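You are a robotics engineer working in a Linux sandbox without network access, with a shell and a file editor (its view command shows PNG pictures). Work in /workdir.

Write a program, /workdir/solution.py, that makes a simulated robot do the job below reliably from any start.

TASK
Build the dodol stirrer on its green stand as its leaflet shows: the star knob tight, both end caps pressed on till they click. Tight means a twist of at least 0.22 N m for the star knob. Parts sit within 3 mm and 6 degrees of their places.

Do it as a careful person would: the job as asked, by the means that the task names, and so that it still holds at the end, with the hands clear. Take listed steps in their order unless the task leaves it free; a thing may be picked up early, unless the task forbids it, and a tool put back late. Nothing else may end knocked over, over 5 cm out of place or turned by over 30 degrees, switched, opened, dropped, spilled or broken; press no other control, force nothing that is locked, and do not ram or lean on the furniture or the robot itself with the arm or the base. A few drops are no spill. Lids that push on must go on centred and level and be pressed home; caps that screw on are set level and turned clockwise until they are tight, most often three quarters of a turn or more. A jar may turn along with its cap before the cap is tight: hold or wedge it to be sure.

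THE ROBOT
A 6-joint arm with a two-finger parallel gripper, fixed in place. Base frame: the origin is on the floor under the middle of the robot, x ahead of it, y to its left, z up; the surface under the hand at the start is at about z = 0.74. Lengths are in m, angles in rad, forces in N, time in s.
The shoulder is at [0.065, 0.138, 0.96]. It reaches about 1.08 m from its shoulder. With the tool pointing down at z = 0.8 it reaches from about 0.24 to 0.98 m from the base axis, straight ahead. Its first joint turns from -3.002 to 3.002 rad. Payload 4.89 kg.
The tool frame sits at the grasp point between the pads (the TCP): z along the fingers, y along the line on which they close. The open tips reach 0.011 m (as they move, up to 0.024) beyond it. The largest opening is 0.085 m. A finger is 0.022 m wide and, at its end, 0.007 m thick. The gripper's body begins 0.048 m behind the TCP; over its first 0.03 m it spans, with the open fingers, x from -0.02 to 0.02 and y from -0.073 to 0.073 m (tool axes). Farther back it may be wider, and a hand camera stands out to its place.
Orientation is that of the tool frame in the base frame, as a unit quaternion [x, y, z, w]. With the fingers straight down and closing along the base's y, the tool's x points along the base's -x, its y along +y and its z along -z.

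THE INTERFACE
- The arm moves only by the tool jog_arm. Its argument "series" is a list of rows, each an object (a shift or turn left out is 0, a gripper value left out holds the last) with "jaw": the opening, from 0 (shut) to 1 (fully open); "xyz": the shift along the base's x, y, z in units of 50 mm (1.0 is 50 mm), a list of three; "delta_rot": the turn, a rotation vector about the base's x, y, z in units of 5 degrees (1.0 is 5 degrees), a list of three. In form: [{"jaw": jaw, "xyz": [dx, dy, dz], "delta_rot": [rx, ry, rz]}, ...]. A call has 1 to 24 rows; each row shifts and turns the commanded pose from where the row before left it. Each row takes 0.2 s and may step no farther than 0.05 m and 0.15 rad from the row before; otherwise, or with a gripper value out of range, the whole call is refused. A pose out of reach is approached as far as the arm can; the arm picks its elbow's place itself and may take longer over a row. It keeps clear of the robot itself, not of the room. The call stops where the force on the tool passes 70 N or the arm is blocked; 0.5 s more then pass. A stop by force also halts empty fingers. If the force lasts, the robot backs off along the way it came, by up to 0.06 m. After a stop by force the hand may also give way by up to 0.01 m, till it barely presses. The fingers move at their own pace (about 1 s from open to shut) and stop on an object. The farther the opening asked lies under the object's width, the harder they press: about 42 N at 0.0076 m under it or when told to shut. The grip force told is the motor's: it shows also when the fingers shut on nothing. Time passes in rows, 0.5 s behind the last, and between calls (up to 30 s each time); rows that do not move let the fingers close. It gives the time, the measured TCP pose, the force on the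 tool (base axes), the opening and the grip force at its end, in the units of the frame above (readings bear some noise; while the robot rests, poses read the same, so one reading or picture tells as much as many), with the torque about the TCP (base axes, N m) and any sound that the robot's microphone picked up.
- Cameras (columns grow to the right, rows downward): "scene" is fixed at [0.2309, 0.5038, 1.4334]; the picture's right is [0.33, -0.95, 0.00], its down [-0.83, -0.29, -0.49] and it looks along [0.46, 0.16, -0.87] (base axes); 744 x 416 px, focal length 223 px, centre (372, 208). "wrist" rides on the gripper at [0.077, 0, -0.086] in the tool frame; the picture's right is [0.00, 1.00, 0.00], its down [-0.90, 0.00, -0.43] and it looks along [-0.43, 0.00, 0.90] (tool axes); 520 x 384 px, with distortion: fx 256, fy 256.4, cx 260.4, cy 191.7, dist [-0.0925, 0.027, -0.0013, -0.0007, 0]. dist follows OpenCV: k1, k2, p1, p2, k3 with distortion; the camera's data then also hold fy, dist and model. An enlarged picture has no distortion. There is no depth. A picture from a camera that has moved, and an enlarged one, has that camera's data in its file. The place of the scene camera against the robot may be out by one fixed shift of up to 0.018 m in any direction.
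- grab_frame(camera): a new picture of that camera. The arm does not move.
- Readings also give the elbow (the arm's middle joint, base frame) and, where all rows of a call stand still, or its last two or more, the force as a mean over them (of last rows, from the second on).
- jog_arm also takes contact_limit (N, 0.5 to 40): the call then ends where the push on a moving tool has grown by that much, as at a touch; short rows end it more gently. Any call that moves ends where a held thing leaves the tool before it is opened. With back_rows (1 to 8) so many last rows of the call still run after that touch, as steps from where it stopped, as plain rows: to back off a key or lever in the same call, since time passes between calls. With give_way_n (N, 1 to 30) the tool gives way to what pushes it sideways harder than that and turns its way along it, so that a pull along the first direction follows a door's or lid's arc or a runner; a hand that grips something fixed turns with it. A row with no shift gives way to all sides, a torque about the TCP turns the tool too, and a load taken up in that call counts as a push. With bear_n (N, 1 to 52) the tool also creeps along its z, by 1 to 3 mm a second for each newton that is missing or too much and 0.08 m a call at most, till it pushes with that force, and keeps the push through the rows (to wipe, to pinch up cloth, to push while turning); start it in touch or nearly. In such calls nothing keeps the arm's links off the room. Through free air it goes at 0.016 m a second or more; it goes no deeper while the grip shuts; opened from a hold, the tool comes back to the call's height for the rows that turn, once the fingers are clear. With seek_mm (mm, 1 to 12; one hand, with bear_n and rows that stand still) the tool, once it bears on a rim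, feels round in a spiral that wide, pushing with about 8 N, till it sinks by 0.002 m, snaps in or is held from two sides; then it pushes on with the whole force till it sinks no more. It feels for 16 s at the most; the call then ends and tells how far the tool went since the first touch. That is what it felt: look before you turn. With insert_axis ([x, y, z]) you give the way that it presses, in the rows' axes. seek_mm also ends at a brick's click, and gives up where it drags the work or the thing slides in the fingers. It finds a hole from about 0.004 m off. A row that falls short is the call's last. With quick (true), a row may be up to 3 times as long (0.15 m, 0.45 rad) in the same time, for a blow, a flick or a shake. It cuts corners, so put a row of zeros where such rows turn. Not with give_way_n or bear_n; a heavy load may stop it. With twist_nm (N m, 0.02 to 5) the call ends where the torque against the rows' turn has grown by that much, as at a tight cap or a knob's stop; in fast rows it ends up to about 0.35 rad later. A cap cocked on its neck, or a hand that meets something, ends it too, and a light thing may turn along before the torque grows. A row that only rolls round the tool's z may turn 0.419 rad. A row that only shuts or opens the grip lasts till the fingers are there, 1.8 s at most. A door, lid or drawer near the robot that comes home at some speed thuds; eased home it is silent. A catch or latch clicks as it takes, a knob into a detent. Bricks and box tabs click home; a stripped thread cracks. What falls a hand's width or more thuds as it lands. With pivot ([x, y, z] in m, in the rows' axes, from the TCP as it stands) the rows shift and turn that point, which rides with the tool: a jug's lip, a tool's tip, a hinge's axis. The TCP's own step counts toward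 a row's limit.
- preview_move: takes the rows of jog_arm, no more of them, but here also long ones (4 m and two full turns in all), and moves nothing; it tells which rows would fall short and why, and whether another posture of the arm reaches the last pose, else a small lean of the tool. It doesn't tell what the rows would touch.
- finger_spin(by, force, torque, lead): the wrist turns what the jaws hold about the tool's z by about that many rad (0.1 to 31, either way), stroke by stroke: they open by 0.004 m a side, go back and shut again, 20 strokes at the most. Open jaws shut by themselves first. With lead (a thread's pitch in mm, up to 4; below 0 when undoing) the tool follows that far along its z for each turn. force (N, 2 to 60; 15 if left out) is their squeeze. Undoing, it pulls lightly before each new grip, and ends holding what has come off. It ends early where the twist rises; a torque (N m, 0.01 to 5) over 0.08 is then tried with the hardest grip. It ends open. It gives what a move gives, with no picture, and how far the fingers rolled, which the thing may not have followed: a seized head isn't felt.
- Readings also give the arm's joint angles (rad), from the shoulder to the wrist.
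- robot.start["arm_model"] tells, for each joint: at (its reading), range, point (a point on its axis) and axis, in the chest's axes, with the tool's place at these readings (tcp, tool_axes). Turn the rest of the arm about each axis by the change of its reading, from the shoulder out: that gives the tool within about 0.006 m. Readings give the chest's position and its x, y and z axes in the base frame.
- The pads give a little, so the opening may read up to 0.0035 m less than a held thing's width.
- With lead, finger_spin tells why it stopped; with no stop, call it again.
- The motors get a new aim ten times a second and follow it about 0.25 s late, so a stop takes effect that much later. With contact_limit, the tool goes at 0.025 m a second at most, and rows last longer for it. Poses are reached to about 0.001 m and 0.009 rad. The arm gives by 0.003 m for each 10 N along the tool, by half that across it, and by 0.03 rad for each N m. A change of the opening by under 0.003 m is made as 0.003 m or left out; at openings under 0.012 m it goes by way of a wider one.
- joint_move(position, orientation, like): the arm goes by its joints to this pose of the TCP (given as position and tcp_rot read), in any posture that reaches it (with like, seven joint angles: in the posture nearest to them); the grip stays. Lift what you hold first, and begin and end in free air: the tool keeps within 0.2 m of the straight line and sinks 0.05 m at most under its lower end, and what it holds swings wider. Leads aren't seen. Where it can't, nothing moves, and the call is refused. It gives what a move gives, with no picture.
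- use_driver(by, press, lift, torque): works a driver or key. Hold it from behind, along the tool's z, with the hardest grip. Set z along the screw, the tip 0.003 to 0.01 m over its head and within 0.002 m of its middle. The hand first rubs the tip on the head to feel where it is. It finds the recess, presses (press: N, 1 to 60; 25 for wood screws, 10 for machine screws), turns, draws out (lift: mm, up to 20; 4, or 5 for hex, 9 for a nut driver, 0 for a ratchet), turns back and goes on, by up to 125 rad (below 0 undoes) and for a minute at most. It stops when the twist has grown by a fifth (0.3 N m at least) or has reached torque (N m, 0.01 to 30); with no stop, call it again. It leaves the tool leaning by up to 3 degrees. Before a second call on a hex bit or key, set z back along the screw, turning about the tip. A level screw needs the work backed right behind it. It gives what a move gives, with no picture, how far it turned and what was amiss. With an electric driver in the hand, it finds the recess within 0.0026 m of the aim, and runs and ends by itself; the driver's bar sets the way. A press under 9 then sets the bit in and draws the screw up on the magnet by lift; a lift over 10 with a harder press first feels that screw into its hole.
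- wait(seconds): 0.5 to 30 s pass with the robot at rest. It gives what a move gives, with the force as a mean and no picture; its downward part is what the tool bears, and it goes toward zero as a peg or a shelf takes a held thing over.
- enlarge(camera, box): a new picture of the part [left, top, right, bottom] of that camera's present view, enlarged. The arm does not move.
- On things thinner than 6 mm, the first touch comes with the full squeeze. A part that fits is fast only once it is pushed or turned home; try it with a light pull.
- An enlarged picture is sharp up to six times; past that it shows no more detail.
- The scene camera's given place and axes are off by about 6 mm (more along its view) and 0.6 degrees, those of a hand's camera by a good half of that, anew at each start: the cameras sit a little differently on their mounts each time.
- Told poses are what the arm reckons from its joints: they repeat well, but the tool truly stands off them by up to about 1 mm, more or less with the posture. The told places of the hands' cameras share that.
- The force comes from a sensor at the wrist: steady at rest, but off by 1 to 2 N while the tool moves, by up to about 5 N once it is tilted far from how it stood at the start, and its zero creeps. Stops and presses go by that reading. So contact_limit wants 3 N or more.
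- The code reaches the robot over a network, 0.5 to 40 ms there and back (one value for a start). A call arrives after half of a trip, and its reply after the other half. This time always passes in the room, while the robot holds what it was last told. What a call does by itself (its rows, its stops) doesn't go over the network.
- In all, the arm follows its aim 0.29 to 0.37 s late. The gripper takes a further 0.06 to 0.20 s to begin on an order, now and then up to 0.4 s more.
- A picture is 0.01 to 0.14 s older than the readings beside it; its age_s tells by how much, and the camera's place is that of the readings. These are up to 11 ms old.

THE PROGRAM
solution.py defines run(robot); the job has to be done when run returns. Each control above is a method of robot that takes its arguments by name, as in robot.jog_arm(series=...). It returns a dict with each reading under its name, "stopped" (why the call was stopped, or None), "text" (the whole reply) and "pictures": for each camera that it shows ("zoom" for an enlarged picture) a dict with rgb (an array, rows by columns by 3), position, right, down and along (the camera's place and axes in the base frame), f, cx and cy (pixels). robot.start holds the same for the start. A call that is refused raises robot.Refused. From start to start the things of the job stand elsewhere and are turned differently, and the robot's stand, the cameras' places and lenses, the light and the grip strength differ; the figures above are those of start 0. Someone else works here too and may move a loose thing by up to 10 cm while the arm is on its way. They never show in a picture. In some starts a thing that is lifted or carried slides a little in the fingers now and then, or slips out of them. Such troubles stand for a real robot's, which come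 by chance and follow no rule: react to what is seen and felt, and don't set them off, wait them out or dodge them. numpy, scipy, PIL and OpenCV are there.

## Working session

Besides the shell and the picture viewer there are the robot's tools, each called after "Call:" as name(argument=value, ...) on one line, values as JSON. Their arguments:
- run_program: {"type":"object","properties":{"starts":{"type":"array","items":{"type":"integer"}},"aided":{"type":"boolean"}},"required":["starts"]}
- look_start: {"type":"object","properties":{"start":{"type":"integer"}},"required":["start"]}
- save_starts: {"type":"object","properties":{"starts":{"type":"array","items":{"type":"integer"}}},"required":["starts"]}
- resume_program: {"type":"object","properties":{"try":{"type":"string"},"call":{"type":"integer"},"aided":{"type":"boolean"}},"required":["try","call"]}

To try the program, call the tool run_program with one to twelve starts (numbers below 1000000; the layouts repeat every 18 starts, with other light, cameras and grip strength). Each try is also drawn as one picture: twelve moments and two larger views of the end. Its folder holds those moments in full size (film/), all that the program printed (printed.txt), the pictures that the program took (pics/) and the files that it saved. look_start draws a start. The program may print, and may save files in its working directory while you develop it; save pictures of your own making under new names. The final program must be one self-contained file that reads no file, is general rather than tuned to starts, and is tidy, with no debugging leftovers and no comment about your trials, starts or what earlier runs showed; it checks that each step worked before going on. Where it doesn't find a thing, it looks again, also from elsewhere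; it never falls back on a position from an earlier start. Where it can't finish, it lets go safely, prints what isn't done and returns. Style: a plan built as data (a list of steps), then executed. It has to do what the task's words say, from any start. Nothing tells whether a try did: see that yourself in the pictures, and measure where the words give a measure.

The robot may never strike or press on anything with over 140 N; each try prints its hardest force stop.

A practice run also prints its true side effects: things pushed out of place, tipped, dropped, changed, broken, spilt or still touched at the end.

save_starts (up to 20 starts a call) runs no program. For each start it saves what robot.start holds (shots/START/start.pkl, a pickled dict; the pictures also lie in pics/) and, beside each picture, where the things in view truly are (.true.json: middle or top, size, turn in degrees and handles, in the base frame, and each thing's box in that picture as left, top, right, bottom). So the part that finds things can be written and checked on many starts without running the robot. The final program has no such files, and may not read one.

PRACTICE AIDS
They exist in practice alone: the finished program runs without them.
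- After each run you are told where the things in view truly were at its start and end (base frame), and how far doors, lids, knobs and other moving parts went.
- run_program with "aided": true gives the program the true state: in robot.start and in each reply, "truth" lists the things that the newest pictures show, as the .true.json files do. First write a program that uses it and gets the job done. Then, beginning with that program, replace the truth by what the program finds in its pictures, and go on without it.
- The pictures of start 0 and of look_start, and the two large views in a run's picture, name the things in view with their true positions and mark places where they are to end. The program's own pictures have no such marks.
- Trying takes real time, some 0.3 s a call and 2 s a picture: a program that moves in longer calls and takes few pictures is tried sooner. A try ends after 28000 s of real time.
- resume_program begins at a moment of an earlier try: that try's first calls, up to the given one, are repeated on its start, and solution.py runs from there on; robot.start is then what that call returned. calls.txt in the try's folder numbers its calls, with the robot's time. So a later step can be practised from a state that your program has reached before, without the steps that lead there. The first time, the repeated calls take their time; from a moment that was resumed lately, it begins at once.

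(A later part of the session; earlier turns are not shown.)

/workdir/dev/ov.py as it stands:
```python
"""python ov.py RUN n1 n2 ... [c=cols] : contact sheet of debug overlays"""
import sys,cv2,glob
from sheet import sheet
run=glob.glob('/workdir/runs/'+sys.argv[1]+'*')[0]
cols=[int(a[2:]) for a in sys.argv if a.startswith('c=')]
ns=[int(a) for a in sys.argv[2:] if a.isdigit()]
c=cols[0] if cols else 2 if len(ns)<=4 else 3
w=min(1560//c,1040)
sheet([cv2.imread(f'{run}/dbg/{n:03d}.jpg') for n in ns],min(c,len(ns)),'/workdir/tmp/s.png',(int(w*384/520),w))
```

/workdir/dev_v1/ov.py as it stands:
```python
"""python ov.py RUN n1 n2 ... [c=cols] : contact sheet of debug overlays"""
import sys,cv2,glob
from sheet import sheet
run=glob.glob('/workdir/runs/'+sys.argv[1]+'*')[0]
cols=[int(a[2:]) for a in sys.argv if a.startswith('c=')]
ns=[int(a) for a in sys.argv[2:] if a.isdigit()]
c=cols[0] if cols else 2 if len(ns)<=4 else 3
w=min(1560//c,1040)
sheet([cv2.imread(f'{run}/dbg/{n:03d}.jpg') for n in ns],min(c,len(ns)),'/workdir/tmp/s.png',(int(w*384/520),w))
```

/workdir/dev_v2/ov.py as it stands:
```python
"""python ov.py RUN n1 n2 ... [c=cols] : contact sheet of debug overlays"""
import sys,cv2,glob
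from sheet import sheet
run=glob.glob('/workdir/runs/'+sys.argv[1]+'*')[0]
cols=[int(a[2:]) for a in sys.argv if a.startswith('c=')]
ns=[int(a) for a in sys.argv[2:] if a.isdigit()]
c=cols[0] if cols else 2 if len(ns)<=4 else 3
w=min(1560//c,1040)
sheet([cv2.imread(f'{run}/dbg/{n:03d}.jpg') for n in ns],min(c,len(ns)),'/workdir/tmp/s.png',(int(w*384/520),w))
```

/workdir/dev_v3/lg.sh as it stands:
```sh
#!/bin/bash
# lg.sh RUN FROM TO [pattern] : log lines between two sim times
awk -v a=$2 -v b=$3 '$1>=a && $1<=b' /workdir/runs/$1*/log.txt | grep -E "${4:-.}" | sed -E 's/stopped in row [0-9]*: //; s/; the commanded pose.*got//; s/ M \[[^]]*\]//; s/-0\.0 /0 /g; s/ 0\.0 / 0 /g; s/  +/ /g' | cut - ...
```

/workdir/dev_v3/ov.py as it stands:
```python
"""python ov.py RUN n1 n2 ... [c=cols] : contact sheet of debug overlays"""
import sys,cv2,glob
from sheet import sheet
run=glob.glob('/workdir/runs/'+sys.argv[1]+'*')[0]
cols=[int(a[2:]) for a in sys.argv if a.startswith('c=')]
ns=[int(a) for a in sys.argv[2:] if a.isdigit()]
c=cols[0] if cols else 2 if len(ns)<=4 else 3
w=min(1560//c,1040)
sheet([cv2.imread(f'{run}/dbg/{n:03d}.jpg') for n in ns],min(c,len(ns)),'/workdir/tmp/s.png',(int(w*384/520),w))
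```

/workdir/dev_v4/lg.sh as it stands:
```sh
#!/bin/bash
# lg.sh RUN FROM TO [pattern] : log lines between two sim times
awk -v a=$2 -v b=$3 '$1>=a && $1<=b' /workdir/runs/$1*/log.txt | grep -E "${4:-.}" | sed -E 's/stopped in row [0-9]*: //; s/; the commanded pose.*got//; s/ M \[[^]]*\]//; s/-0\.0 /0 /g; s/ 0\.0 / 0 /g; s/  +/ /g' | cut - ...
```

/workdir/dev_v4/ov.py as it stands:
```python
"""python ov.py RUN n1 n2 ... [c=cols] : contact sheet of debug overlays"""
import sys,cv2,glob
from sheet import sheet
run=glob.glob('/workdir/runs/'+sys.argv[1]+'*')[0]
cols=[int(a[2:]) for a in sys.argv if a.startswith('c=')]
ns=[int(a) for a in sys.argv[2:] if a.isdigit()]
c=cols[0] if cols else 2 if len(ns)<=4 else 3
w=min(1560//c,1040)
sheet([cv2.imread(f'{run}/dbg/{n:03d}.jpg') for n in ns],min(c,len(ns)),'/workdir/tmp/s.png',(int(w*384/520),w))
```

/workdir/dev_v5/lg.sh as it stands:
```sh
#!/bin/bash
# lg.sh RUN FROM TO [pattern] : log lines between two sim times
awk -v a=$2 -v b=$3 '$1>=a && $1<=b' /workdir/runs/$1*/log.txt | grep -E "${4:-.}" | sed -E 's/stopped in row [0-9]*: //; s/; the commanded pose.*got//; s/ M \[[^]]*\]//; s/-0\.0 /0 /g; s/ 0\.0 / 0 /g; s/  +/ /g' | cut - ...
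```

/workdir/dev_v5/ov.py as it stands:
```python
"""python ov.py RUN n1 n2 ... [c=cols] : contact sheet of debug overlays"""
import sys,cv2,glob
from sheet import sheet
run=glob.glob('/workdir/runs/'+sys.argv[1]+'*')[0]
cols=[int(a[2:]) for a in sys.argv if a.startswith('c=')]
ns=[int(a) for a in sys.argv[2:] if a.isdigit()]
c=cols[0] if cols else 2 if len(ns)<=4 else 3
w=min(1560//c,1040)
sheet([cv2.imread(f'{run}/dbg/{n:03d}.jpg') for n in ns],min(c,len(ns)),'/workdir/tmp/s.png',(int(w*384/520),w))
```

```bash
cd /workdir/dev; ./lg.sh 017_start109 455 500; grep -n "left the tool" -B6 -A6 ../runs/017_start109/replies.txt | cut -c1-520; sed -n 268,290p p9_work.py
```

```text
 455 observe star knob 0.84 0.6 0.6 #116
 455 now <348.4 -352.5 0 h69.4 t0.0> level 
 458 down False [0.017 -0.33 0.35]
 460 shut 33.7 35.5 F [-0.5 0.5 1.2] w 33.7
 461 hold star knob 0.89 (0.0 0.6 0 | -0.1 -0.1 0.0) or 0.92 (0.3 0.6 -0.6 | -0.2 0.2 0.2) 33.7 #117
 465 hold star knob 0.9 (0.1 0.1 0 | 0 -0.1 0.0) or 0.9 (0.3 0.1 -0.3 | 0 -0.3 0.1) 33.7 #118
 465 parent stand 0 (0.0 0 0.0 | 0 0.0 0.0) #119
 467 hold star knob 0.86 (0.0 0 0 | 0 -0.1 -0.0) or 0.86 (0.2 0 -0.2 | 0 -0.3 -0.0) 33.7 #120
 471 lower True [-0.18 0.38 8.2] F [-0.3 0.6 0.9] w 33.7
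 476 TROUBLE star knob Trouble('a part slipped in the fingers') 
 498 confirm star knob -0.13 0.064 #121
 498 found star knob 0.28 <-12.3 99.8 6.2 h67.3 t26.3>
404-   time_s: 467.7 | position: [0.453, 0.5838, 0.93] | tcp_rot: [-0.381, 0.925, -0.003, -0.001] | wrist_force: [0.4, 0.1, 0.6] | mean force: [0.28, 0.11, 0.56] | torque: [0.0, 0.06, 0.03] | grip_width: 0.0337 | grip_force: 35.4 | joint angles: [0.789, 0.567, 0.0, 1.386, 1.95, 1.576, 0.007] | elbow: [0.2158, 0.167, 1.3191] | joints allow a turn about the tool's z of: [2.967, -2.967] | chest position: [-0.0001, 0.0, 0.96] | chest axes: [[1.0, 0.0, 0.0], [0.0, 1.0, 0.0], [0.0, 0.0, 1.0]]
405-jog_arm {'series': 2, 'contact_limit': 10}
406-   time_s: 469.2 | position: [0.4527, 0.5839, 0.9138] | tcp_rot: [-0.385, 0.923, -0.003, -0.001] | wrist_force: [0.0, -0.2, 0.7] | torque: [0.03, 0.0, 0.01] | grip_width: 0.0337 | grip_force: 36.3 | joint angles: [0.789, 0.583, 0.0, 1.407, 1.984, 1.576, -0.002] | elbow: [0.2201, 0.1709, 1.3149] | joints allow a turn about the tool's z of: [2.967, -2.967] | chest position: [-0.0001, 0.0, 0.96] | chest axes: [[1.0, 0.0, 0.0], [0.0, 1.0, 0.0], [0.0, 0.0, 1.0]]
407-jog_arm {'series': 5, 'contact_limit': 7}
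408-   time_s: 471.1 | position: [0.4529, 0.5842, 0.9035] | tcp_rot: [-0.384, 0.923, -0.003, -0.002] | wrist_force: [-0.3, 0.6, 0.9] | torque: [-0.02, 0.0, -0.01] | grip_width: 0.0337 | grip_force: 35.6 | joint angles: [0.789, 0.593, 0.0, 1.415, 2.004, 1.574, 0.0] | elbow: [0.2228, 0.1741, 1.3121] | joints allow a turn about the tool's z of: [2.967, -2.967] | chest position: [-0.0001, 0.0, 0.96] | chest axes: [[1.0, 0.0, 0.0], [0.0, 1.0, 0.0], [0.0, 0.0, 1.0]] | stopped in row 5: the force on the tool changed by as
409-jog_arm {'series': 24, 'bear_n': 6, 'insert_axis': [0, 0, -1]}
410:   time_s: 476.2 | position: [0.4217, 0.5894, 0.904] | tcp_rot: [0.998, -0.048, -0.031, -0.006] | wrist_force: [-10.2, 1.4, 4.1] | torque: [-0.01, 0.02, 0.0] | grip_width: 0.0 | grip_force: 29.2 | joint angles: [0.806, 0.571, 0.0, 1.445, 1.984, 1.515, -2.241] | elbow: [0.214, 0.1709, 1.317] | joints allow a turn about the tool's z of: [5.236, -0.698] | chest position: [-0.0002, -0.0001, 0.96] | chest axes: [[1.0, -0.0004, 0.0003], [0.0004, 1.0, 0.0], [-0.0003, 0.0, 1.0]] | stopped in row 23: the held thing left
411-jog_arm {'series': 4}
412-   time_s: 477.7 | position: [0.4216, 0.5895, 0.9039] | tcp_rot: [0.998, -0.049, -0.027, -0.006] | wrist_force: [-7.9, 0.1, 3.6] | mean force: [-8.15, 0.32, 3.43] | torque: [0.02, 0.04, -0.01] | grip_width: 0.0 | grip_force: 29.1 | joint angles: [0.808, 0.569, 0.0, 1.449, 1.991, 1.522, -2.236] | elbow: [0.213, 0.1711, 1.3181] | joints allow a turn about the tool's z of: [5.236, -0.698] | chest position: [-0.0003, 0.0, 0.96] | chest axes: [[1.0, 0.0, 0.0002], [0.0, 1.0, 0.0], [-0.0002, 0.0, 1.0]]
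413-jog_arm {'series': 1}
414-   time_s: 480.2 | position: [0.4214, 0.5896, 0.9041] | tcp_rot: [0.998, -0.049, -0.027, -0.006] | wrist_force: [0.0, 0.2, 0.5] | mean force: [-0.54, 0.44, 0.59] | torque: [-0.02, 0.0, 0.03] | grip_width: 0.0416 | grip_force: 0.0 | joint angles: [0.808, 0.569, 0.0, 1.449, 1.991, 1.522, -2.236] | elbow: [0.2129, 0.1699, 1.3177] | joints allow a turn about the tool's z of: [5.236, -0.698] | chest position: [-0.0001, 0.0, 0.96] | chest axes: [[1.0, 0.0, 0.0], [0.0, 1.0, 0.0], [0.0, 0.0, 1.0]]
415-jog_arm {'series': 6}
416-   time_s: 482.1 | position: [0.424, 0.5884, 0.9636] | tcp_rot: [0.998, -0.049, -0.027, -0.006] | wrist_force: [0.1, 0.2, 0.5] | torque: [-0.02, 0.01, 0.0] | grip_width: 0.0419 | grip_force: 0.1 | joint angles: [0.805, 0.517, 0.0, 1.37, 1.861, 1.522, -2.239] | elbow: [0.2009, 0.156, 1.329] | joints allow a turn about the tool's z of: [5.236, -0.698] | chest position: [-0.0001, 0.0, 0.96] | chest axes: [[1.0, 0.0, 0.0], [0.0, 1.0, 0.0], [0.0, 0.0, 1.0]]
        inside = place.entry - 4 * MM
        for attempt in range(4):
            if attempt:
                self.driver.relax(self.free_force)
                self.carry(moved(goal(), (place.entry + 0.02) * EZ), 6 * MM)
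            self.line_up(goal, place, parent)
            height = self.lower(goal(), place.drop)
            if height > inside and attempt:
                height = self.seek(goal())
            if height < inside:
                height = self.work_in(goal(), place.drop, height)
            if height < (place.drop + 2 * MM if attempt < 2 else inside):
                return
        raise self.fumbled(self.held, goal() @ inv(self.grip), 'the opening was missed')

    def carry(self, T, step, **options):
        """Moves the held thing straight to a pose."""
        return self.driver.straight(T @ inv(self.grip), step, **options)

    def line_up(self, goal, place, parent):
        """Brings the held thing just over its goal, looking at it and at what it goes on along the way."""
        for rise in (0.02, 0.004):
            mouth = apply(goal(), self.held.kind.shape.corners * [1, 1, 0]) + place.entry * EZ
```

```bash
cd /workdir/dev; python ov.py 017_start109 117 118 119 120 121 122
```

```text
(no output)
```

View /workdir/tmp/s.png

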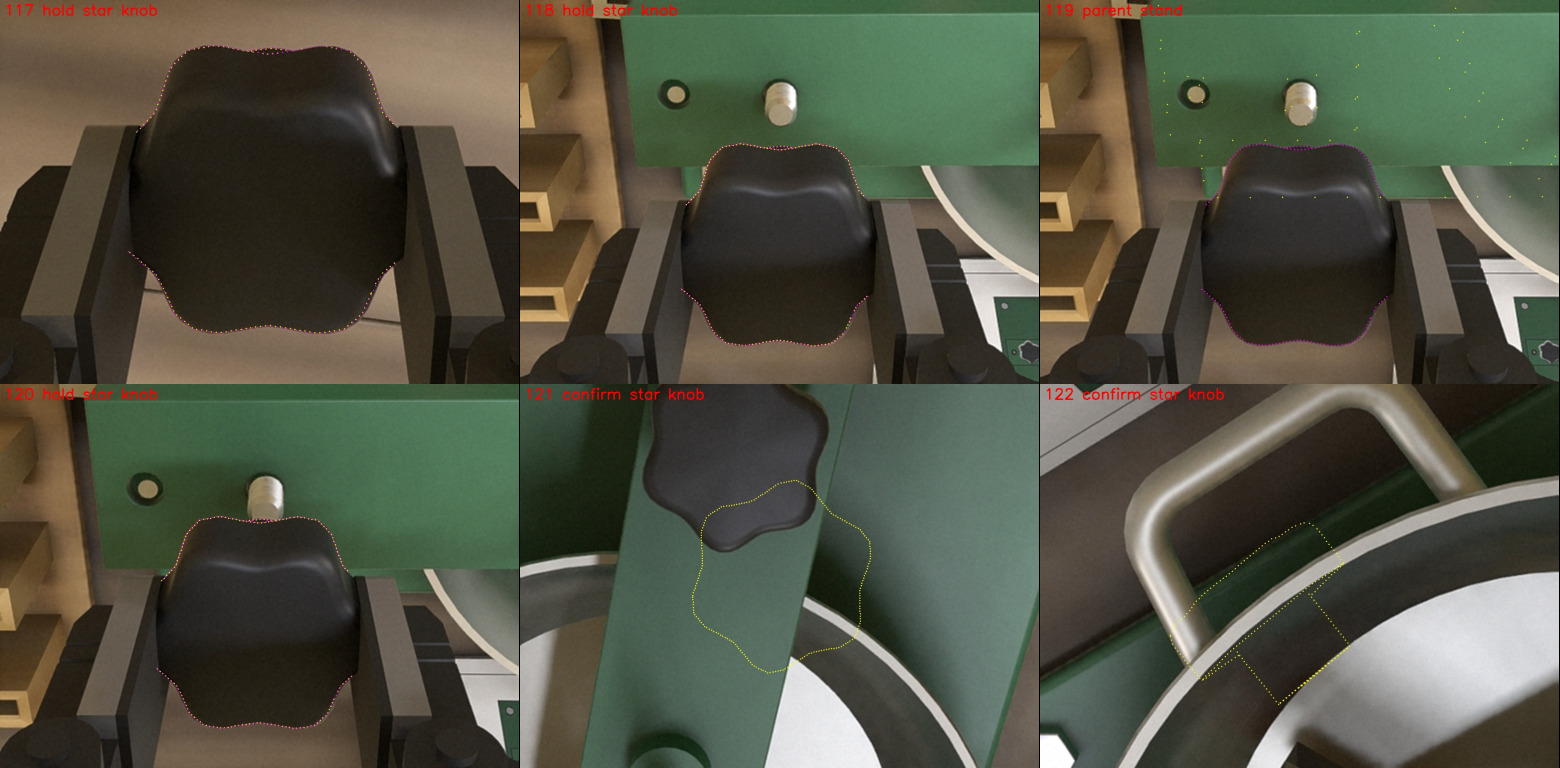

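```bash
cd /workdir/dev; ./lg.sh 017_start123 0 300 | grep -v "   now\|hole" | tail -75; cat p7_grips.py
```

```text
 74 confirm paddle 0.86 0.89 #11
 74 now <243.0 -285.8 2.4 h28.7 t83.6> level 
 76 confirm gear arm 0.8 0.84 #12
 76 now <38.2 -320.5 0 h155.4 t0.0> level 
 79 confirm pan 0.8 0.81 #13
 79 now <-320.4 -168.3 0 h131.4 t0.0> level 
 82 confirm yellow end cap 0.89 0.93 #14
 82 now <131.2 124.4 0 h55.2 t0.0> level 
 86 confirm paddle 0.72 0.72 #16
 86 now <299.9 269.6 11.0 h-148.6 t84.7> 
 86 stock 17 missing [] mount [-0.057 -0.25 -0.035] [0.62 0.55 2.4] walls 577.5 350.5
 86 pick blue end cap 0.28 w 18.0 slant 0 to <42.0 -209.0 0 h45.0 t0.0> False
 92 observe blue end cap 0.92 0.92 0.76 #18
 92 now <26.4 -139.0 0 h38.6 t0.0> level 
 93 observe blue end cap 0.95 0.94 0.68 #19
 93 now <26.3 -138.9 0 h38.1 t0.0> level 
 96 down False [-0.39 -0.099 0.43]
 97 shut 17.5 41.6 F [0.0 -0.2 1.2] w 17.5
 99 hold blue end cap 0.89 (-0.2 0.2 0 | 0 0 -0.0) or 0.91 (-1.7 0.2 -0.2 | -0.1 4.3 0.0) 17.5 #20
 100 hold blue end cap 0.94 (0.0 0 0 | 0 0.0 -0.0) or 0.95 (0.4 0 -0.4 | 0 -0.2 -0.0) 17.5 #21
 103 hold blue end cap 0.93 (0 0.1 0 | 0 0 0.0) or 0.94 (-1.6 0 0.0 | 0 4.3 -0.0) 17.5 #22
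 105 lower False [0.21 0.044 0.15] F [0.8 -0.5 4.1] w 17.5
 110 observe blue end cap 0.92 0.9 0.85 #23
 110 now <42.2 -209.3 0 h40.2 t0.0> level 
 110 pick paddle 2.8 w 50.0 slant 60.0 to <266.3 139.5 10.0 h2.1 t0.0> False
 113 observe paddle 0.88 0.87 0.65 #24
 113 now <46.1 -13.1 12.4 h78.2 t83.6> level 
 115 observe paddle 0.89 0.88 0.71 #25
 115 now <46.1 -13.1 12.4 h78.1 t83.6> level 
 118 down False [-0.13 0.033 0.0]
 120 shut 49.9 41.4 F [-0.9 0.1 0.5] w 49.9
 122 hold paddle 0.89 (-0.4 0.3 0 | -0.1 0 0.1) or 0.9 (0.1 0.3 -0.5 | -0.1 -0.8 0.1) 49.9 #26
 126 hold paddle 0.79 (0.1 0 0 | 0 -0.2 0.1) or 0.74 (0.9 0 -0.2 | 0 -1.5 0.1) 49.9 #27
 126 parent parts board 0.78 (-0.1 -0.5 0 | 0 0 0.1) #28
 129 hold paddle 0.72 (0.1 0 -0.1 | 0 0.2 0.0) or 0.69 (0.0 -0.1 0.2 | 0 0.4 0.2) 49.9 #29
 129 parent parts board 0.79 (0 -0.1 0 | 0 0 -0.2) #30
 134 lower False [-0.31 0.2 7.6] F [-0.1 -1.8 1.4] w 49.9
 137 observe paddle 0.82 0.78 2.0 #31
 137 now <266.5 139.1 10.0 h0.6 t0.0> level 
 137 pick pan 0.28 w 10.0 slant 0 to <0 0 10.0 h0.0 t0.0> True
 143 observe pan 0.77 0.74 1.8 #32
 143 now <-321.1 -168.6 0 h132.0 t0.0> level 
 149 down False [-0.19 0.27 0.5]
 150 shut 10.1 41.9 F [0.7 0.4 1.3] w 10.1
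 152 hold pan 0.66 (-1.0 0.1 0 | 0 -0.1 0.0) or 0.82 (-1.2 0.1 -0.4 | -0.1 0.2 -0.0) 10.1 #33
 154 hold pan 0.9 (0 0.1 0 | -0.1 -0.1 0.0) or 0.91 (0 0.1 -0.2 | -0.1 -0.1 0.0) 10.1 #34
 157 hold pan 0.91 (0.0 0 0 | 0 0 0.0) or 0.91 (0.1 0 -0.1 | 0 -0.1 0.0) 10.1 #35
 160 lower False [-0.046 0.62 0.44] F [1.1 -0.1 -2.3] w 10.1
 168 verify pan 0.8 (0.5 0.6 0.5 | -0.2 0.4 -2.2) #36
 168 parent pan 0.74 (0.7 0.8 0 | 0 0 0.1) #37
 168 pick paddle shaft 2.2 w 12.0 slant 22.5 to <0.8 0.8 15.0 h0.0 t0.0> True
 174 observe paddle shaft 0.64 0.67 0.73 #38
 174 now <409.6 138.2 8.0 h-61.1 t0.0> level 
 175 observe paddle shaft 0.66 0.69 0.87 #39
 175 now <409.2 138.1 8.0 h-61.1 t0.0> level 
 179 down False [-0.12 0.58 -0.16]
 181 shut 12.0 41.7 F [0.7 -1.0 1.3] w 12.0
 182 hold paddle shaft 0.55 (-0.4 0.2 -0.1 | 0 0.3 0.2) or 0.56 (-0.2 0.3 -0.5 | 0 0.2 0.2) 12.0 #40
 185 hold paddle shaft 0.64 (0 0.2 0 | 0 0 -0.1) or 0.66 (0.3 0.2 -0.4 | 0 -0.3 -0.1) 12.0 #41
 185 parent pan 0.68 (-0.3 -0.7 0 | 0 0.0 0.3) #42
 188 hold paddle shaft 0.66 (0 0 0 | 0 0.0 -0.0) or 0.68 (0.4 0 -0.6 | 0 -0.3 -0.1) 12.0 #43
 188 parent pan 0.66 (0 0 0 | 0 0.0 0.1) #44
 193 lower False [0.3 1.3 0.3] F [0.5 -1.0 4.0] w 12.0
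 199 verify paddle shaft 0.67 (0.2 0.4 0.2 | 0.1 0 0.2) #45
 199 parent paddle shaft 0.65 (0.2 0.4 0 | 0 0 0.0) #46
 199 parent paddle shaft 0.64 (0.0 -0.1 0 | 0 0 -0.0) #47
 199 TROUBLE paddle Trouble('no way to take the paddle') 
 241 stock 48 missing [] mount [-0.057 -0.25 -0.035] [0.62 0.55 2.4] walls 577.5 350.5
 241 parent paddle shaft 0.67 (0.7 0.9 0 | 0 0 0.1) #49
 241 TROUBLE paddle Trouble('no way to take the paddle') 
 290 confirm paddle 0.87 0.84 #50
 290 now <266.7 139.4 10.0 h0.5 t0.0> level 
 290 stock 51 missing [] mount [-0.057 -0.25 -0.035] [0.62 0.55 2.4] walls 577.5 350.5
 290 parent paddle shaft 0.7 (-0.8 -0.3 0 | 0 0 -0.2) #52
 290 TROUBLE paddle Trouble('no way to take the paddle') 
from p6_motion import *  # DEV


# ---------------------------------------------------------------- choosing grips

def across(middle, width, face, headings, depths, cost=0.0, asides=(0,)):
    """Pinches whose closing line is level when the thing stands upright.

    `face` is the height and breadth of what the pads touch (no breadth: a round side). The fingertips pass its middle by
    one of the depths, the pads being set aside by one of the asides. Sizes are in mm, headings in degrees.
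    """
    return [(np.array(middle), bearing(h * DEG), -EZ, width, face, depths, asides, cost) for h in headings]


def endways(middle, width, face, depths, cost, asides=(0,)):
    """A pinch whose closing line is the thing's axis."""
    return [(np.array(middle), EZ, EX, width, face, depths, asides, cost)]


JAW_CLEARANCE = 8 * MM
ASIDES = (0, -3.5, 3.5, -7, 7)
CAP_PINCHES = across((0, 0, 7.5), 18, (12, 0), [0], (-0.3, 1, 3, 5.5), 0, ASIDES) + endways((0, 0, 8), 16, (14, 14), (3, 7), 2)
PINCHES = {
    PAN: across((0, 0, 20), 10, (22, 0), range(0, 180, 15), (7, 12)),
    SHAFT: across((0, 0, 101), 12, (24, 0), range(0, 360, 15), (5, 10))
    + across((0, 0, 67), 12, (30, 0), range(0, 360, 15), (5, 10), 0.3) + across((0, 0, 106), 12, (18, 0), range(0, 360, 15), (4,), 1)
    + across((0, 0, 16), 22, (26, 0), range(0, 360, 15), (7,), 2),
    PADDLE: across((0, 0, 56), 16, (14, 20), [90], (3, 6)) + across((0, 0, 56), 50, (14, 14), [0], (1, 3.5, 6, 9), 0.6, ASIDES)
    + across((0, 0, 36), 42, (20, 4), [0], (1, 2.5, 4, 6), 1.5, ASIDES) + endways((0, 5.5, 56), 16, (16, 4), (1.7,), 2)
    + [pinch for x in (-21, 21) for pinch in endways((x, 5.5, 56), 16, (7, 5), (0.9, 1.4), 2.5, (-5, 0, 5))],
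    ARM: [pinch for x, cost in ((87, 0), (98, 0.3), (110, 1), (33, 2))
          for pinch in across((x, 0, 6.5), 44, (12, 20), [90], (0, 2.5, 5), cost)]
    + across((AXLE_X, 0, 64), 8, (24, 0), range(0, 180, 30), (13,), 3) + endways((100, 0, 6.5), 13, (20, 20), (12,), 3),
    KNOB: across((0, 0, 20), 39, (10, 12), [0, 30], (1, 4, 7), 0, ASIDES) + endways((0, 0, 13.5), 27, (16, 16), (4, 8), 2),
    BUSH: across((0, 0, 18), 31.6, (9, 0), [0], (1.5, 4, 7), 0, ASIDES) + across((0, 0, 6.5), 21, (10, 0), [0], (0, 2, 4), 1, ASIDES)
    + endways((0, 0, 11.5), 23, (16, 16), (4, 8), 2),
    LARGE: across((0, 0, 16), 26.9, (11, 20), [0], (0, 2.5, 4.6)) + endways((30, 0, 5), 10, (14, 14), (7,), 3),
    SMALL: across((0, 0, 51), 14.1, (13, 13), [0], (2.5, 5.4)) + across((0, 0, 33), 24, (20, 0), range(0, 90, 15), (4, 10), 0.2)
    + across((0, 0, 5.7), 41, (8, 4), [0, 30, 60], (4,), 3),
    CRANK: across((0, 0, 7), 26.9, (12, 20), [90], (0, 3, 5.5)) + across((28, 0, 4), 17.8, (6, 20), [90], (0.5, 2.7, 6), 1.5)
    + across((54.2, 0, 36), 20.6, (16, 0), range(0, 180, 30), (0.5, 4, 9), 3),
    YELLOW: CAP_PINCHES, BLUE: CAP_PINCHES,
}


class Grip:
    """A way to hold a kind: the tool's pose in the thing's frame, the width between the pads and what speaks against it."""

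    def __init__(self, kind, T, width, cost):
        self.kind, self.T, self.width, self.cost = kind, T, width, cost
        self.slant = np.arccos(np.clip(-T[2, 2], -1, 1))

    def clear(self, opening, way=None):
        """Whether the hand keeps off the thing, also while it is drawn back along a way given in the thing's frame."""
        points = self.kind.shape.cloud(max(1.5 * MM, self.kind.shape.radius / 30))
        backs = [np.zeros(3)] if way is None else np.arange(3 * MM, min(2 * self.kind.shape.radius, 0.08), 4 * MM)[:, None] * way
        return not any(Hand.at(opening).touches(apply(inv(moved(self.T, back)), points), 0.7 * MM) for back in backs)

    def fits(self):
        return self.clear(self.width + 3 * MM) and self.clear(self.width + 9 * MM)


@functools.cache
def grips(kind):
    """All the grips of a kind. The less of their face the pads cover, the more a grip costs."""
    found = []
    grid = np.stack(np.meshgrid(*[np.linspace(-0.5, 0.5, 9)] * 2), -1).reshape(-1, 2)
    for middle, axis, down, width, face, depths, asides, cost in PINCHES[kind]:
        touched = (grid * face) @ [down, np.cross(axis, down)]
        angles = np.arange(-24, 24) * 7.5 * DEG if kind.fold or down[2] else [0]
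        signs = (1,) if kind.fold % 2 == 0 and down[2] and kind is not SHAFT else (1, -1)
        for angle, sign, depth, aside in itertools.product(angles, signs, depths, asides):
            y, z = sign * axis, rot(angle * axis) @ down
            x = np.cross(y, z)
            inside = np.minimum(depth - touched @ z, 11 - np.abs(touched @ x - aside))
            share = np.clip(inside / 2.5, 0, 1).mean()
            if share > 0.25:
                T = pose(np.array([x, y, z]).T, (middle + aside * x + depth * z) * MM - tip_reach(width * MM) * z)
                found.append(Grip(kind, T, width * MM, cost + 4 * (1 - share) ** 2 + 0.06 * abs(aside)))
    return found


@functools.cache
def grip_table(kind):
    return [np.array([getattr(grip, name) for grip in grips(kind)]) for name in ('T', 'width', 'slant', 'cost')]


def twins(kind, T):
    """The poses that put a thing in the same place. The shaft's square tells its three arms apart."""
    if kind.fold == 0 and tilt(T) > 2 * DEG:
        T = T @ spin(np.arctan2(T[2, 1], T[2, 0]))
    count = 1 if kind is SHAFT else kind.fold or 24
    return [T @ spin(2 * np.pi * k / count) for k in range(count)]


def way_out(tool):
    """The steepest direction in which the pads slide off what they hold."""
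    return unit(EZ - tool[2, 1] * tool[:3, 1])


def awkwardness(rise):
    """What speaks against a hand whose axes rise by so much: leaning fingers, and one finger lower than the other."""
    lean, slope = np.arccos(np.clip(-rise[..., 2], -1, 1)), np.abs(rise[..., 1])
    return np.where((lean < 70 * DEG) & (slope < 0.65), 0.5 * (lean / (45 * DEG)) ** 2 + 2 * slope ** 2, np.inf)


def jaw_room(space, tool, width):
    """How wide to open round a thing at a tool pose, narrowly where room is short: (cost, opening)."""
    best = np.inf, width + JAW_CLEARANCE
    shut = space.hand_gap(tool, width)
    poses = [tool] if abs(tool[2, 1]) < 0.05 else [tool, moved(tool, 25 * MM * way_out(tool))]
    for clearance, cost in ((JAW_CLEARANCE, 0), (JAW_CLEARANCE / 2, 1.5)):
        if shut >= 1 and cost + 2.5 / shut < best[0]:
            gap = min(shut, *(space.hand_gap(T, width + clearance) for T in poses))
            best = min(best, (cost + 2.5 / gap if gap >= 1 else np.inf, width + clearance))
    return best


def strain(space, tool, width):
    """What speaks against closing or opening the hand at a pose; infinite where it can't be done."""
    cost = awkwardness(tool[2, :3])
    if cost < np.inf:
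        cost = cost + jaw_room(space, tool, width)[0]
    if cost == np.inf:
        return np.inf
    low, high = space.arm.joints(tool), space.arm.joints(moved(tool, 0.09 * EZ))
    room = 0 if low is None or high is None else min(space.arm_gap(low), space.arm_gap(high))
    if room < 4:
        return np.inf
    cost += sum(4 for T in space.room.mishaps if np.linalg.norm((T - tool)[:3, 3]) < 8 * MM and T[:3, 2] @ tool[:3, 2] > 0.96)
    return cost + 4 / room - 0.5 + 0.004 * low[5] ** 4 + 0.1 / high[2] ** 2


class Place:
    """A pose in which a thing may be taken or left, with what each grip costs there.

    The thing may be let go above it by `drop`; `slant_cost` speaks against grips that are not along its axis.
    `entry` is the depth of the opening that it has to go down there.
    """

    def __init__(self, kind, T, space, cost=0.0, drop=0.0, slant_cost=0.0, entry=0.0):
        self.kind, self.T, self.space, self.step = kind, T, space, None
        self.cost, self.drop, self.slant_cost, self.entry = cost, drop, slant_cost, entry
        self.twins = np.array(twins(kind, moved(T, drop * EZ)))
        self.known = {}

    def bounds(self):
        """The least that each grip can cost with each twin, judged by the hand's lean and its outermost points alone."""
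        poses, widths, slants, _ = grip_table(self.kind)
        rise = np.einsum('tj,gjk->gtk', self.twins[:, 2, :3], poses[:, :3, :3])
        bounds = awkwardness(rise) + self.slant_cost * (slants[:, None] / (45 * DEG)) ** 2
        for width in np.unique(widths):
            g, t = np.nonzero(np.isfinite(bounds) & (widths == width)[:, None])
            tools = self.twins[t] @ poses[g]
            points = Hand.at(width).extremes @ tools[:, :3, :3].transpose(0, 2, 1) + tools[:, None, :3, 3]
            sunk = (points[..., 2] < self.space.ground(points) + 0.5 * MM).any(1)
            bounds[g[sunk], t[sunk]] = np.inf
        return bounds

    def hold(self, number):
        """The cost of a grip here, and the twin of the thing's pose that it goes with."""
        if number not in self.known:
            self.known[number] = self.best_twin(grips(self.kind)[number], self.twins[np.isfinite(self.bounds[number])])
        return self.known[number]

    def best_twin(self, grip, poses):
        for cost, k in sorted((strain(self.space, T @ grip.T, grip.width), k) for k, T in enumerate(poses)):
            back = poses[k][:3, :3].T @ way_out(poses[k] @ grip.T)
            if cost < np.inf and grip.clear(grip.width + JAW_CLEARANCE, back):
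                return cost + self.slant_cost * (grip.slant / (45 * DEG)) ** 2, poses[k]
        return np.inf, None


def hop(start, end, limit=np.inf):
    """The cheapest grip that serves at two places: (cost, number of the grip). A poor grip counts double for fitting."""
    best = limit, None
    if limit > end.cost:
        own, last = grip_table(start.kind)[3] * (2 if end.step else 1) + end.cost, end.bounds.min(1)
        least = own + start.bounds.min(1) + last
        for number in np.argsort(least):
            if least[number] + 0.3 >= best[0]:
                break
            if grips(start.kind)[number].fits and own[number] + start.hold(number)[0] + last[number] < best[0]:
                best = min(best, (own[number] + start.hold(number)[0] + end.hold(number)[0], number), key=lambda option: option[0])
    return (np.inf, None) if best[1] is None else best


def ease(thing, space):
    """The cost of the best grip on a thing where it lies."""
    place = Place(thing.kind, thing.T, space)
    return hop(place, place)[0]


def free_spots(space, room, radius, count):
    """Places on the bare table with the most room round them and within easy reach."""
    points = table_grid(room.frame, (-0.45, room.side - 0.02), (room.front, 0.1))
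    bare = np.pad(space.ground(points) < TABLE_Z + 0.5 * MM, 1)
    around = 3 * MM * cv2.distanceTransform(bare.astype(np.uint8), cv2.DIST_L2, 5)[1:-1, 1:-1]
    reach = np.linalg.norm((points - space.arm.base)[..., :2], axis=-1)
    merit = np.minimum(around - radius, 0.09) - 0.3 * np.maximum(np.abs(reach - 0.58) - 0.08, 0)
    merit -= 0.04 * np.linalg.norm(points - room.frame[:3, 3], axis=-1)
    merit[around < radius + 15 * MM] = -np.inf
    spots = []
    while len(spots) < count and merit.max() > -np.inf:
        spots.append(points.reshape(-1, 3)[merit.argmax()])
        merit[np.linalg.norm(points - spots[-1], axis=-1) < 0.15] = -np.inf
    return spots


def steadiness(kind, R):
    """How far a kind that rests in an attitude may be tipped before it falls over."""
    points = (kind.shape.corners - kind.weight_at) @ R.T
    feet = points[points[:, 2] < points[:, 2].min() + 0.3 * MM, :2]
    return np.arctan2(-ConvexHull(feet, qhull_options='QJ').equations[:, 2].max(), -points[:, 2].min())


def lying_attitudes(kind, now):
    """The ways in which a kind may be laid down, the more upright first: the steady ones and the one nearest to a pose."""
    likeness_to_now = lambda R: max(twin[2, :3] @ R[2] for twin in (now @ spin(2 * np.pi * k / (kind.fold or 24)) for k in range(kind.fold or 24)))
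    nearest = max(rests(kind), key=likeness_to_now)
    return [R for R in rests(kind)[1:] if R is nearest or steadiness(kind, R) > 4.5 * DEG and R[2, 2] > -0.7]


def resting_places(kind, space, spots, R):
    """Places where a thing may wait on the table in an attitude."""
    places, lying = [], R[2, 2] < 0.99
    drops = (0,) if kind not in (YELLOW, BLUE, KNOB, BUSH) else (0, 3) if lying else (0, 3, 6)
    count = 8 if lying else 1 if kind.fold in (0, 6) else 4
    period = 2 * np.pi / (1 if lying or kind is SHAFT else kind.fold or 1)
    for (rank, spot), k, drop in itertools.product(enumerate(spots), range(count), drops):
        turn = spin(k * period / count)[:3, :3] @ R
        T = pose(turn, spot - turn @ kind.shape.middle)
        T[2, 3] += TABLE_Z - apply(T, kind.shape.corners)[:, 2].min()
        places.append(Place(kind, T, space, 0.2 * rank + (0.6 if lying else 0.15) * drop, drop * MM))
    return places


def way_to(start, goals, stages, toll):
    """The first hop on the cheapest way to one of the goals: (cost, number of the grip, place).

    `stages` makes the lists of places to change grip at, the better sort first; each change costs the toll.
    """
    def cheapest(place, ends, limit=np.inf):
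        best = np.inf, None, None
        for end, further in ends:
            cost, number = hop(place, end, min(limit, best[0]) - further)
            best = min(best, (cost + further, number, end), key=lambda option: option[0])
        return best

    ends = [(goal, 0.0) for goal in goals]
    best = cheapest(start, ends)
    for rank, stage in enumerate(stages):
        if best[0] > (rank + 1) * (toll + 1):
            onward = [(place, toll + cheapest(place, ends, best[0] - toll)[0]) for place in stage()]
            onward = sorted((end for end in onward if end[1] < np.inf), key=lambda end: end[1])
            best = min(best, cheapest(start, onward, best[0]), key=lambda option: option[0])
            ends = ends + onward[:6]
    return best
```

```bash
cd /workdir/dev; for r in ../runs/017_start1{10,12,14,24} ../runs/016_*; do echo $r; grep -A1 "'bear_n': 6, " $r/replies.txt | grep time_s | sed -E 's/.*position: (\[[^]]*\]) \| tcp_rot.*wrist_force: (\[[^]]*\]).*grip_width: ([0-9.]*).*/\1 \2 \3/' | head -8; done 2>/dev/null | head -70; cat rs.py
```

```text
../runs/017_start110
[0.4853, 0.5464, 0.8967] [-3.2, -5.4, 4.8] 0.0335
[0.4858, 0.5461, 0.8951] [0.1, -3.1, 3.7] 0.0387
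[0.4862, 0.5462, 0.8945] [-2.8, -9.6, 8.1] 0.0387
[0.486, 0.5458, 0.894] [-3.5, -4.6, 4.5] 0.0387
../runs/017_start112
[0.5554, 0.5465, 0.8962] [-0.4, -0.4, 5.9] 0.0336
[0.5558, 0.5462, 0.8948] [-0.1, 0.5, 3.2] 0.0384
[0.5565, 0.5463, 0.8942] [3.1, 0.2, 5.9] 0.0384
[0.5561, 0.5457, 0.8935] [1.0, -1.6, 5.2] 0.0384
../runs/017_start114
[0.6824, 0.0468, 0.8758] [-1.3, 0.0, 3.0] 0.044
[0.6805, -0.0073, 0.8973] [2.5, 0.8, 5.1] 0.0335
[0.6804, -0.0071, 0.8964] [2.2, 0.5, 4.9] 0.038
[0.6799, -0.0066, 0.8957] [2.5, -0.3, 6.2] 0.038
[0.6805, -0.0068, 0.8954] [3.7, -1.1, 4.6] 0.038
[0.6833, 0.1351, 0.9177] [-4.4, -1.3, 3.8] 0.0312
[0.684, 0.1352, 0.9289] [-0.2, -0.1, 6.7] 0.0307
[0.6827, 0.1357, 0.9262] [-2.0, 2.4, 5.7] 0.0307
../runs/017_start124
[0.5565, 0.617, 0.8971] [2.2, 2.2, 3.5] 0.0336
[0.556, 0.6168, 0.8954] [0.8, 2.3, 3.3] 0.0388
[0.5564, 0.6172, 0.8948] [2.3, 2.5, 6.0] 0.0388
[0.5563, 0.617, 0.8943] [-0.8, -0.3, 4.1] 0.0388
../runs/016_start45
[0.4565, 0.6471, 0.7877] [-2.4, -1.0, -0.2] 0.0099
[0.5555, 0.5471, 0.8982] [-5.3, -5.3, 7.5] 0.0341
[0.5572, 0.5471, 0.8967] [-0.7, -3.8, 3.5] 0.0387
[0.5559, 0.5465, 0.8964] [-2.4, -6.8, 5.1] 0.0387
[0.5567, 0.5473, 0.8957] [-1.5, -5.8, 3.8] 0.0387
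../runs/016_start46
[0.5551, 0.4757, 0.897] [-2.2, -3.9, 3.0] 0.0385
[0.558, 0.4766, 0.8963] [2.3, -7.7, 4.9] 0.0385
[0.5556, 0.4747, 0.8957] [-3.0, -5.5, 4.0] 0.0385
../runs/016_start47
[0.5568, 0.6173, 0.8963] [-0.7, 0.1, 5.1] 0.034
[0.5568, 0.6174, 0.8946] [0.3, 1.0, 3.9] 0.0388
[0.5556, 0.6173, 0.894] [-2.9, -2.1, 4.7] 0.0388
[0.5563, 0.6181, 0.8935] [-0.4, -0.2, 5.3] 0.0388
[0.4969, 0.6706, 0.9591] [-3.9, -3.4, 6.1] 0.0181
../runs/016_start49
[0.5223, 0.5817, 0.8975] [0.2, 2.4, 6.6] 0.0336
[0.5221, 0.5821, 0.8961] [0.1, 4.7, 3.6] 0.0389
[0.5204, 0.5816, 0.8955] [-0.7, 3.2, 6.2] 0.0389
[0.5217, 0.5825, 0.895] [2.9, 6.0, 4.2] 0.0389
../runs/016_start59
[0.6798, -0.0568, 0.8972] [5.8, 1.4, 4.0] 0.034
[0.6797, -0.0565, 0.8961] [4.1, 1.8, 3.9] 0.0377
[0.6794, -0.0563, 0.8958] [5.1, 1.1, 4.0] 0.0377
[0.6798, -0.0564, 0.8953] [4.2, 1.0, 4.1] 0.0377
../runs/016_start61
[0.5919, 0.5115, 0.8961] [-0.3, -0.7, 3.5] 0.034
[0.5923, 0.5118, 0.8946] [-0.3, -3.4, 3.3] 0.0384
[0.591, 0.5113, 0.8941] [2.8, -3.3, 6.0] 0.0384
[0.5919, 0.5122, 0.8939] [-1.0, -4.4, 5.6] 0.0384
"""restores a worker from a debug pickle (development only)"""
import pickle,glob,sys,time
from measure import draw
from sheet import sheet
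import p8_survey,p9_work
from p9_work import *
for m in (p8_survey,p9_work): m.note=lambda *a,**k:None; m.motion=lambda *a:0; m.snapshot=lambda *a:None
KINDS={k.name:k for k in (STAND,BOARD,LEAFLET,PAN,SHAFT,PADDLE,ARM,KNOB,BUSH,LARGE,SMALL,CRANK,YELLOW,BLUE,SQUARE,CAP_HOLE,HANDLES)}
class R: pass
def unpack(d,w):
    rgb=cv2.imdecode(d['jpg'],1); t=d['told']
    v=View(dict(rgb=rgb,right=t[:3,0],down=t[:3,1],along=t[:3,2],position=t[:3,3],f=d['f'],cx=d['centre'][0]+0.5,cy=d['centre'][1]+0.5),w.driver.cameras[d['cam']])
    v.hidden=d['hidden'].astype(float); v.tool=d['tool']; return v
def restore(run,name):
    run=glob.glob('/workdir/runs/'+run+'*')[0]
    name='%03d'%name if isinstance(name,int) else name
    D=pickle.load(open(f'{run}/dbg/{name}.pkl','rb')); r=R(); r.start=pickle.load(open(f'{run}/dbg/start.pkl','rb'))
    w=Worker(r,leaflet_plan()); w.driver.reply=D['reply']
    for k,(m,t) in D['cams'].items(): w.driver.cameras[k].mount=m; w.driver.cameras[k].table=t
    things=[]
    for n,T,fitted,level,held in D['things']:
        th=Thing(KINDS[n],T); th.fitted,th.level,th.sure=fitted,level,True; things.append(th)
        if held: w.held=th; w.grip=D['grip']; w.width=w.driver.width
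    room=w.lookout.room=Room(things[0],things); room.side,room.back,room.unseen_height=D['side'],D['back'],0
    for s in w.plan:
        c=[t for t in things if t.fitted and t.kind is s.kind and apart(s.kind,t.T,w.seat(s))<0.02 or t.fitted and t.kind is s.kind and s.kind is not PADDLE]
        if c: s.thing=c[0]
    w.D=D; w.view=unpack(D['view'],w) if 'view' in D else None; w.views=[unpack(v,w) for v in D.get('views',[])]
    w.show=[(KINDS[n],T) for n,T in D.get('show',[])]
    return w
def L(w,T):
    T=inv(w.room.frame)@T; return '<%.1f %.1f %.1f h%.1f t%.1f>'%(*T[:3,3]/MM,heading(T)/DEG,tilt(T)/DEG)
```

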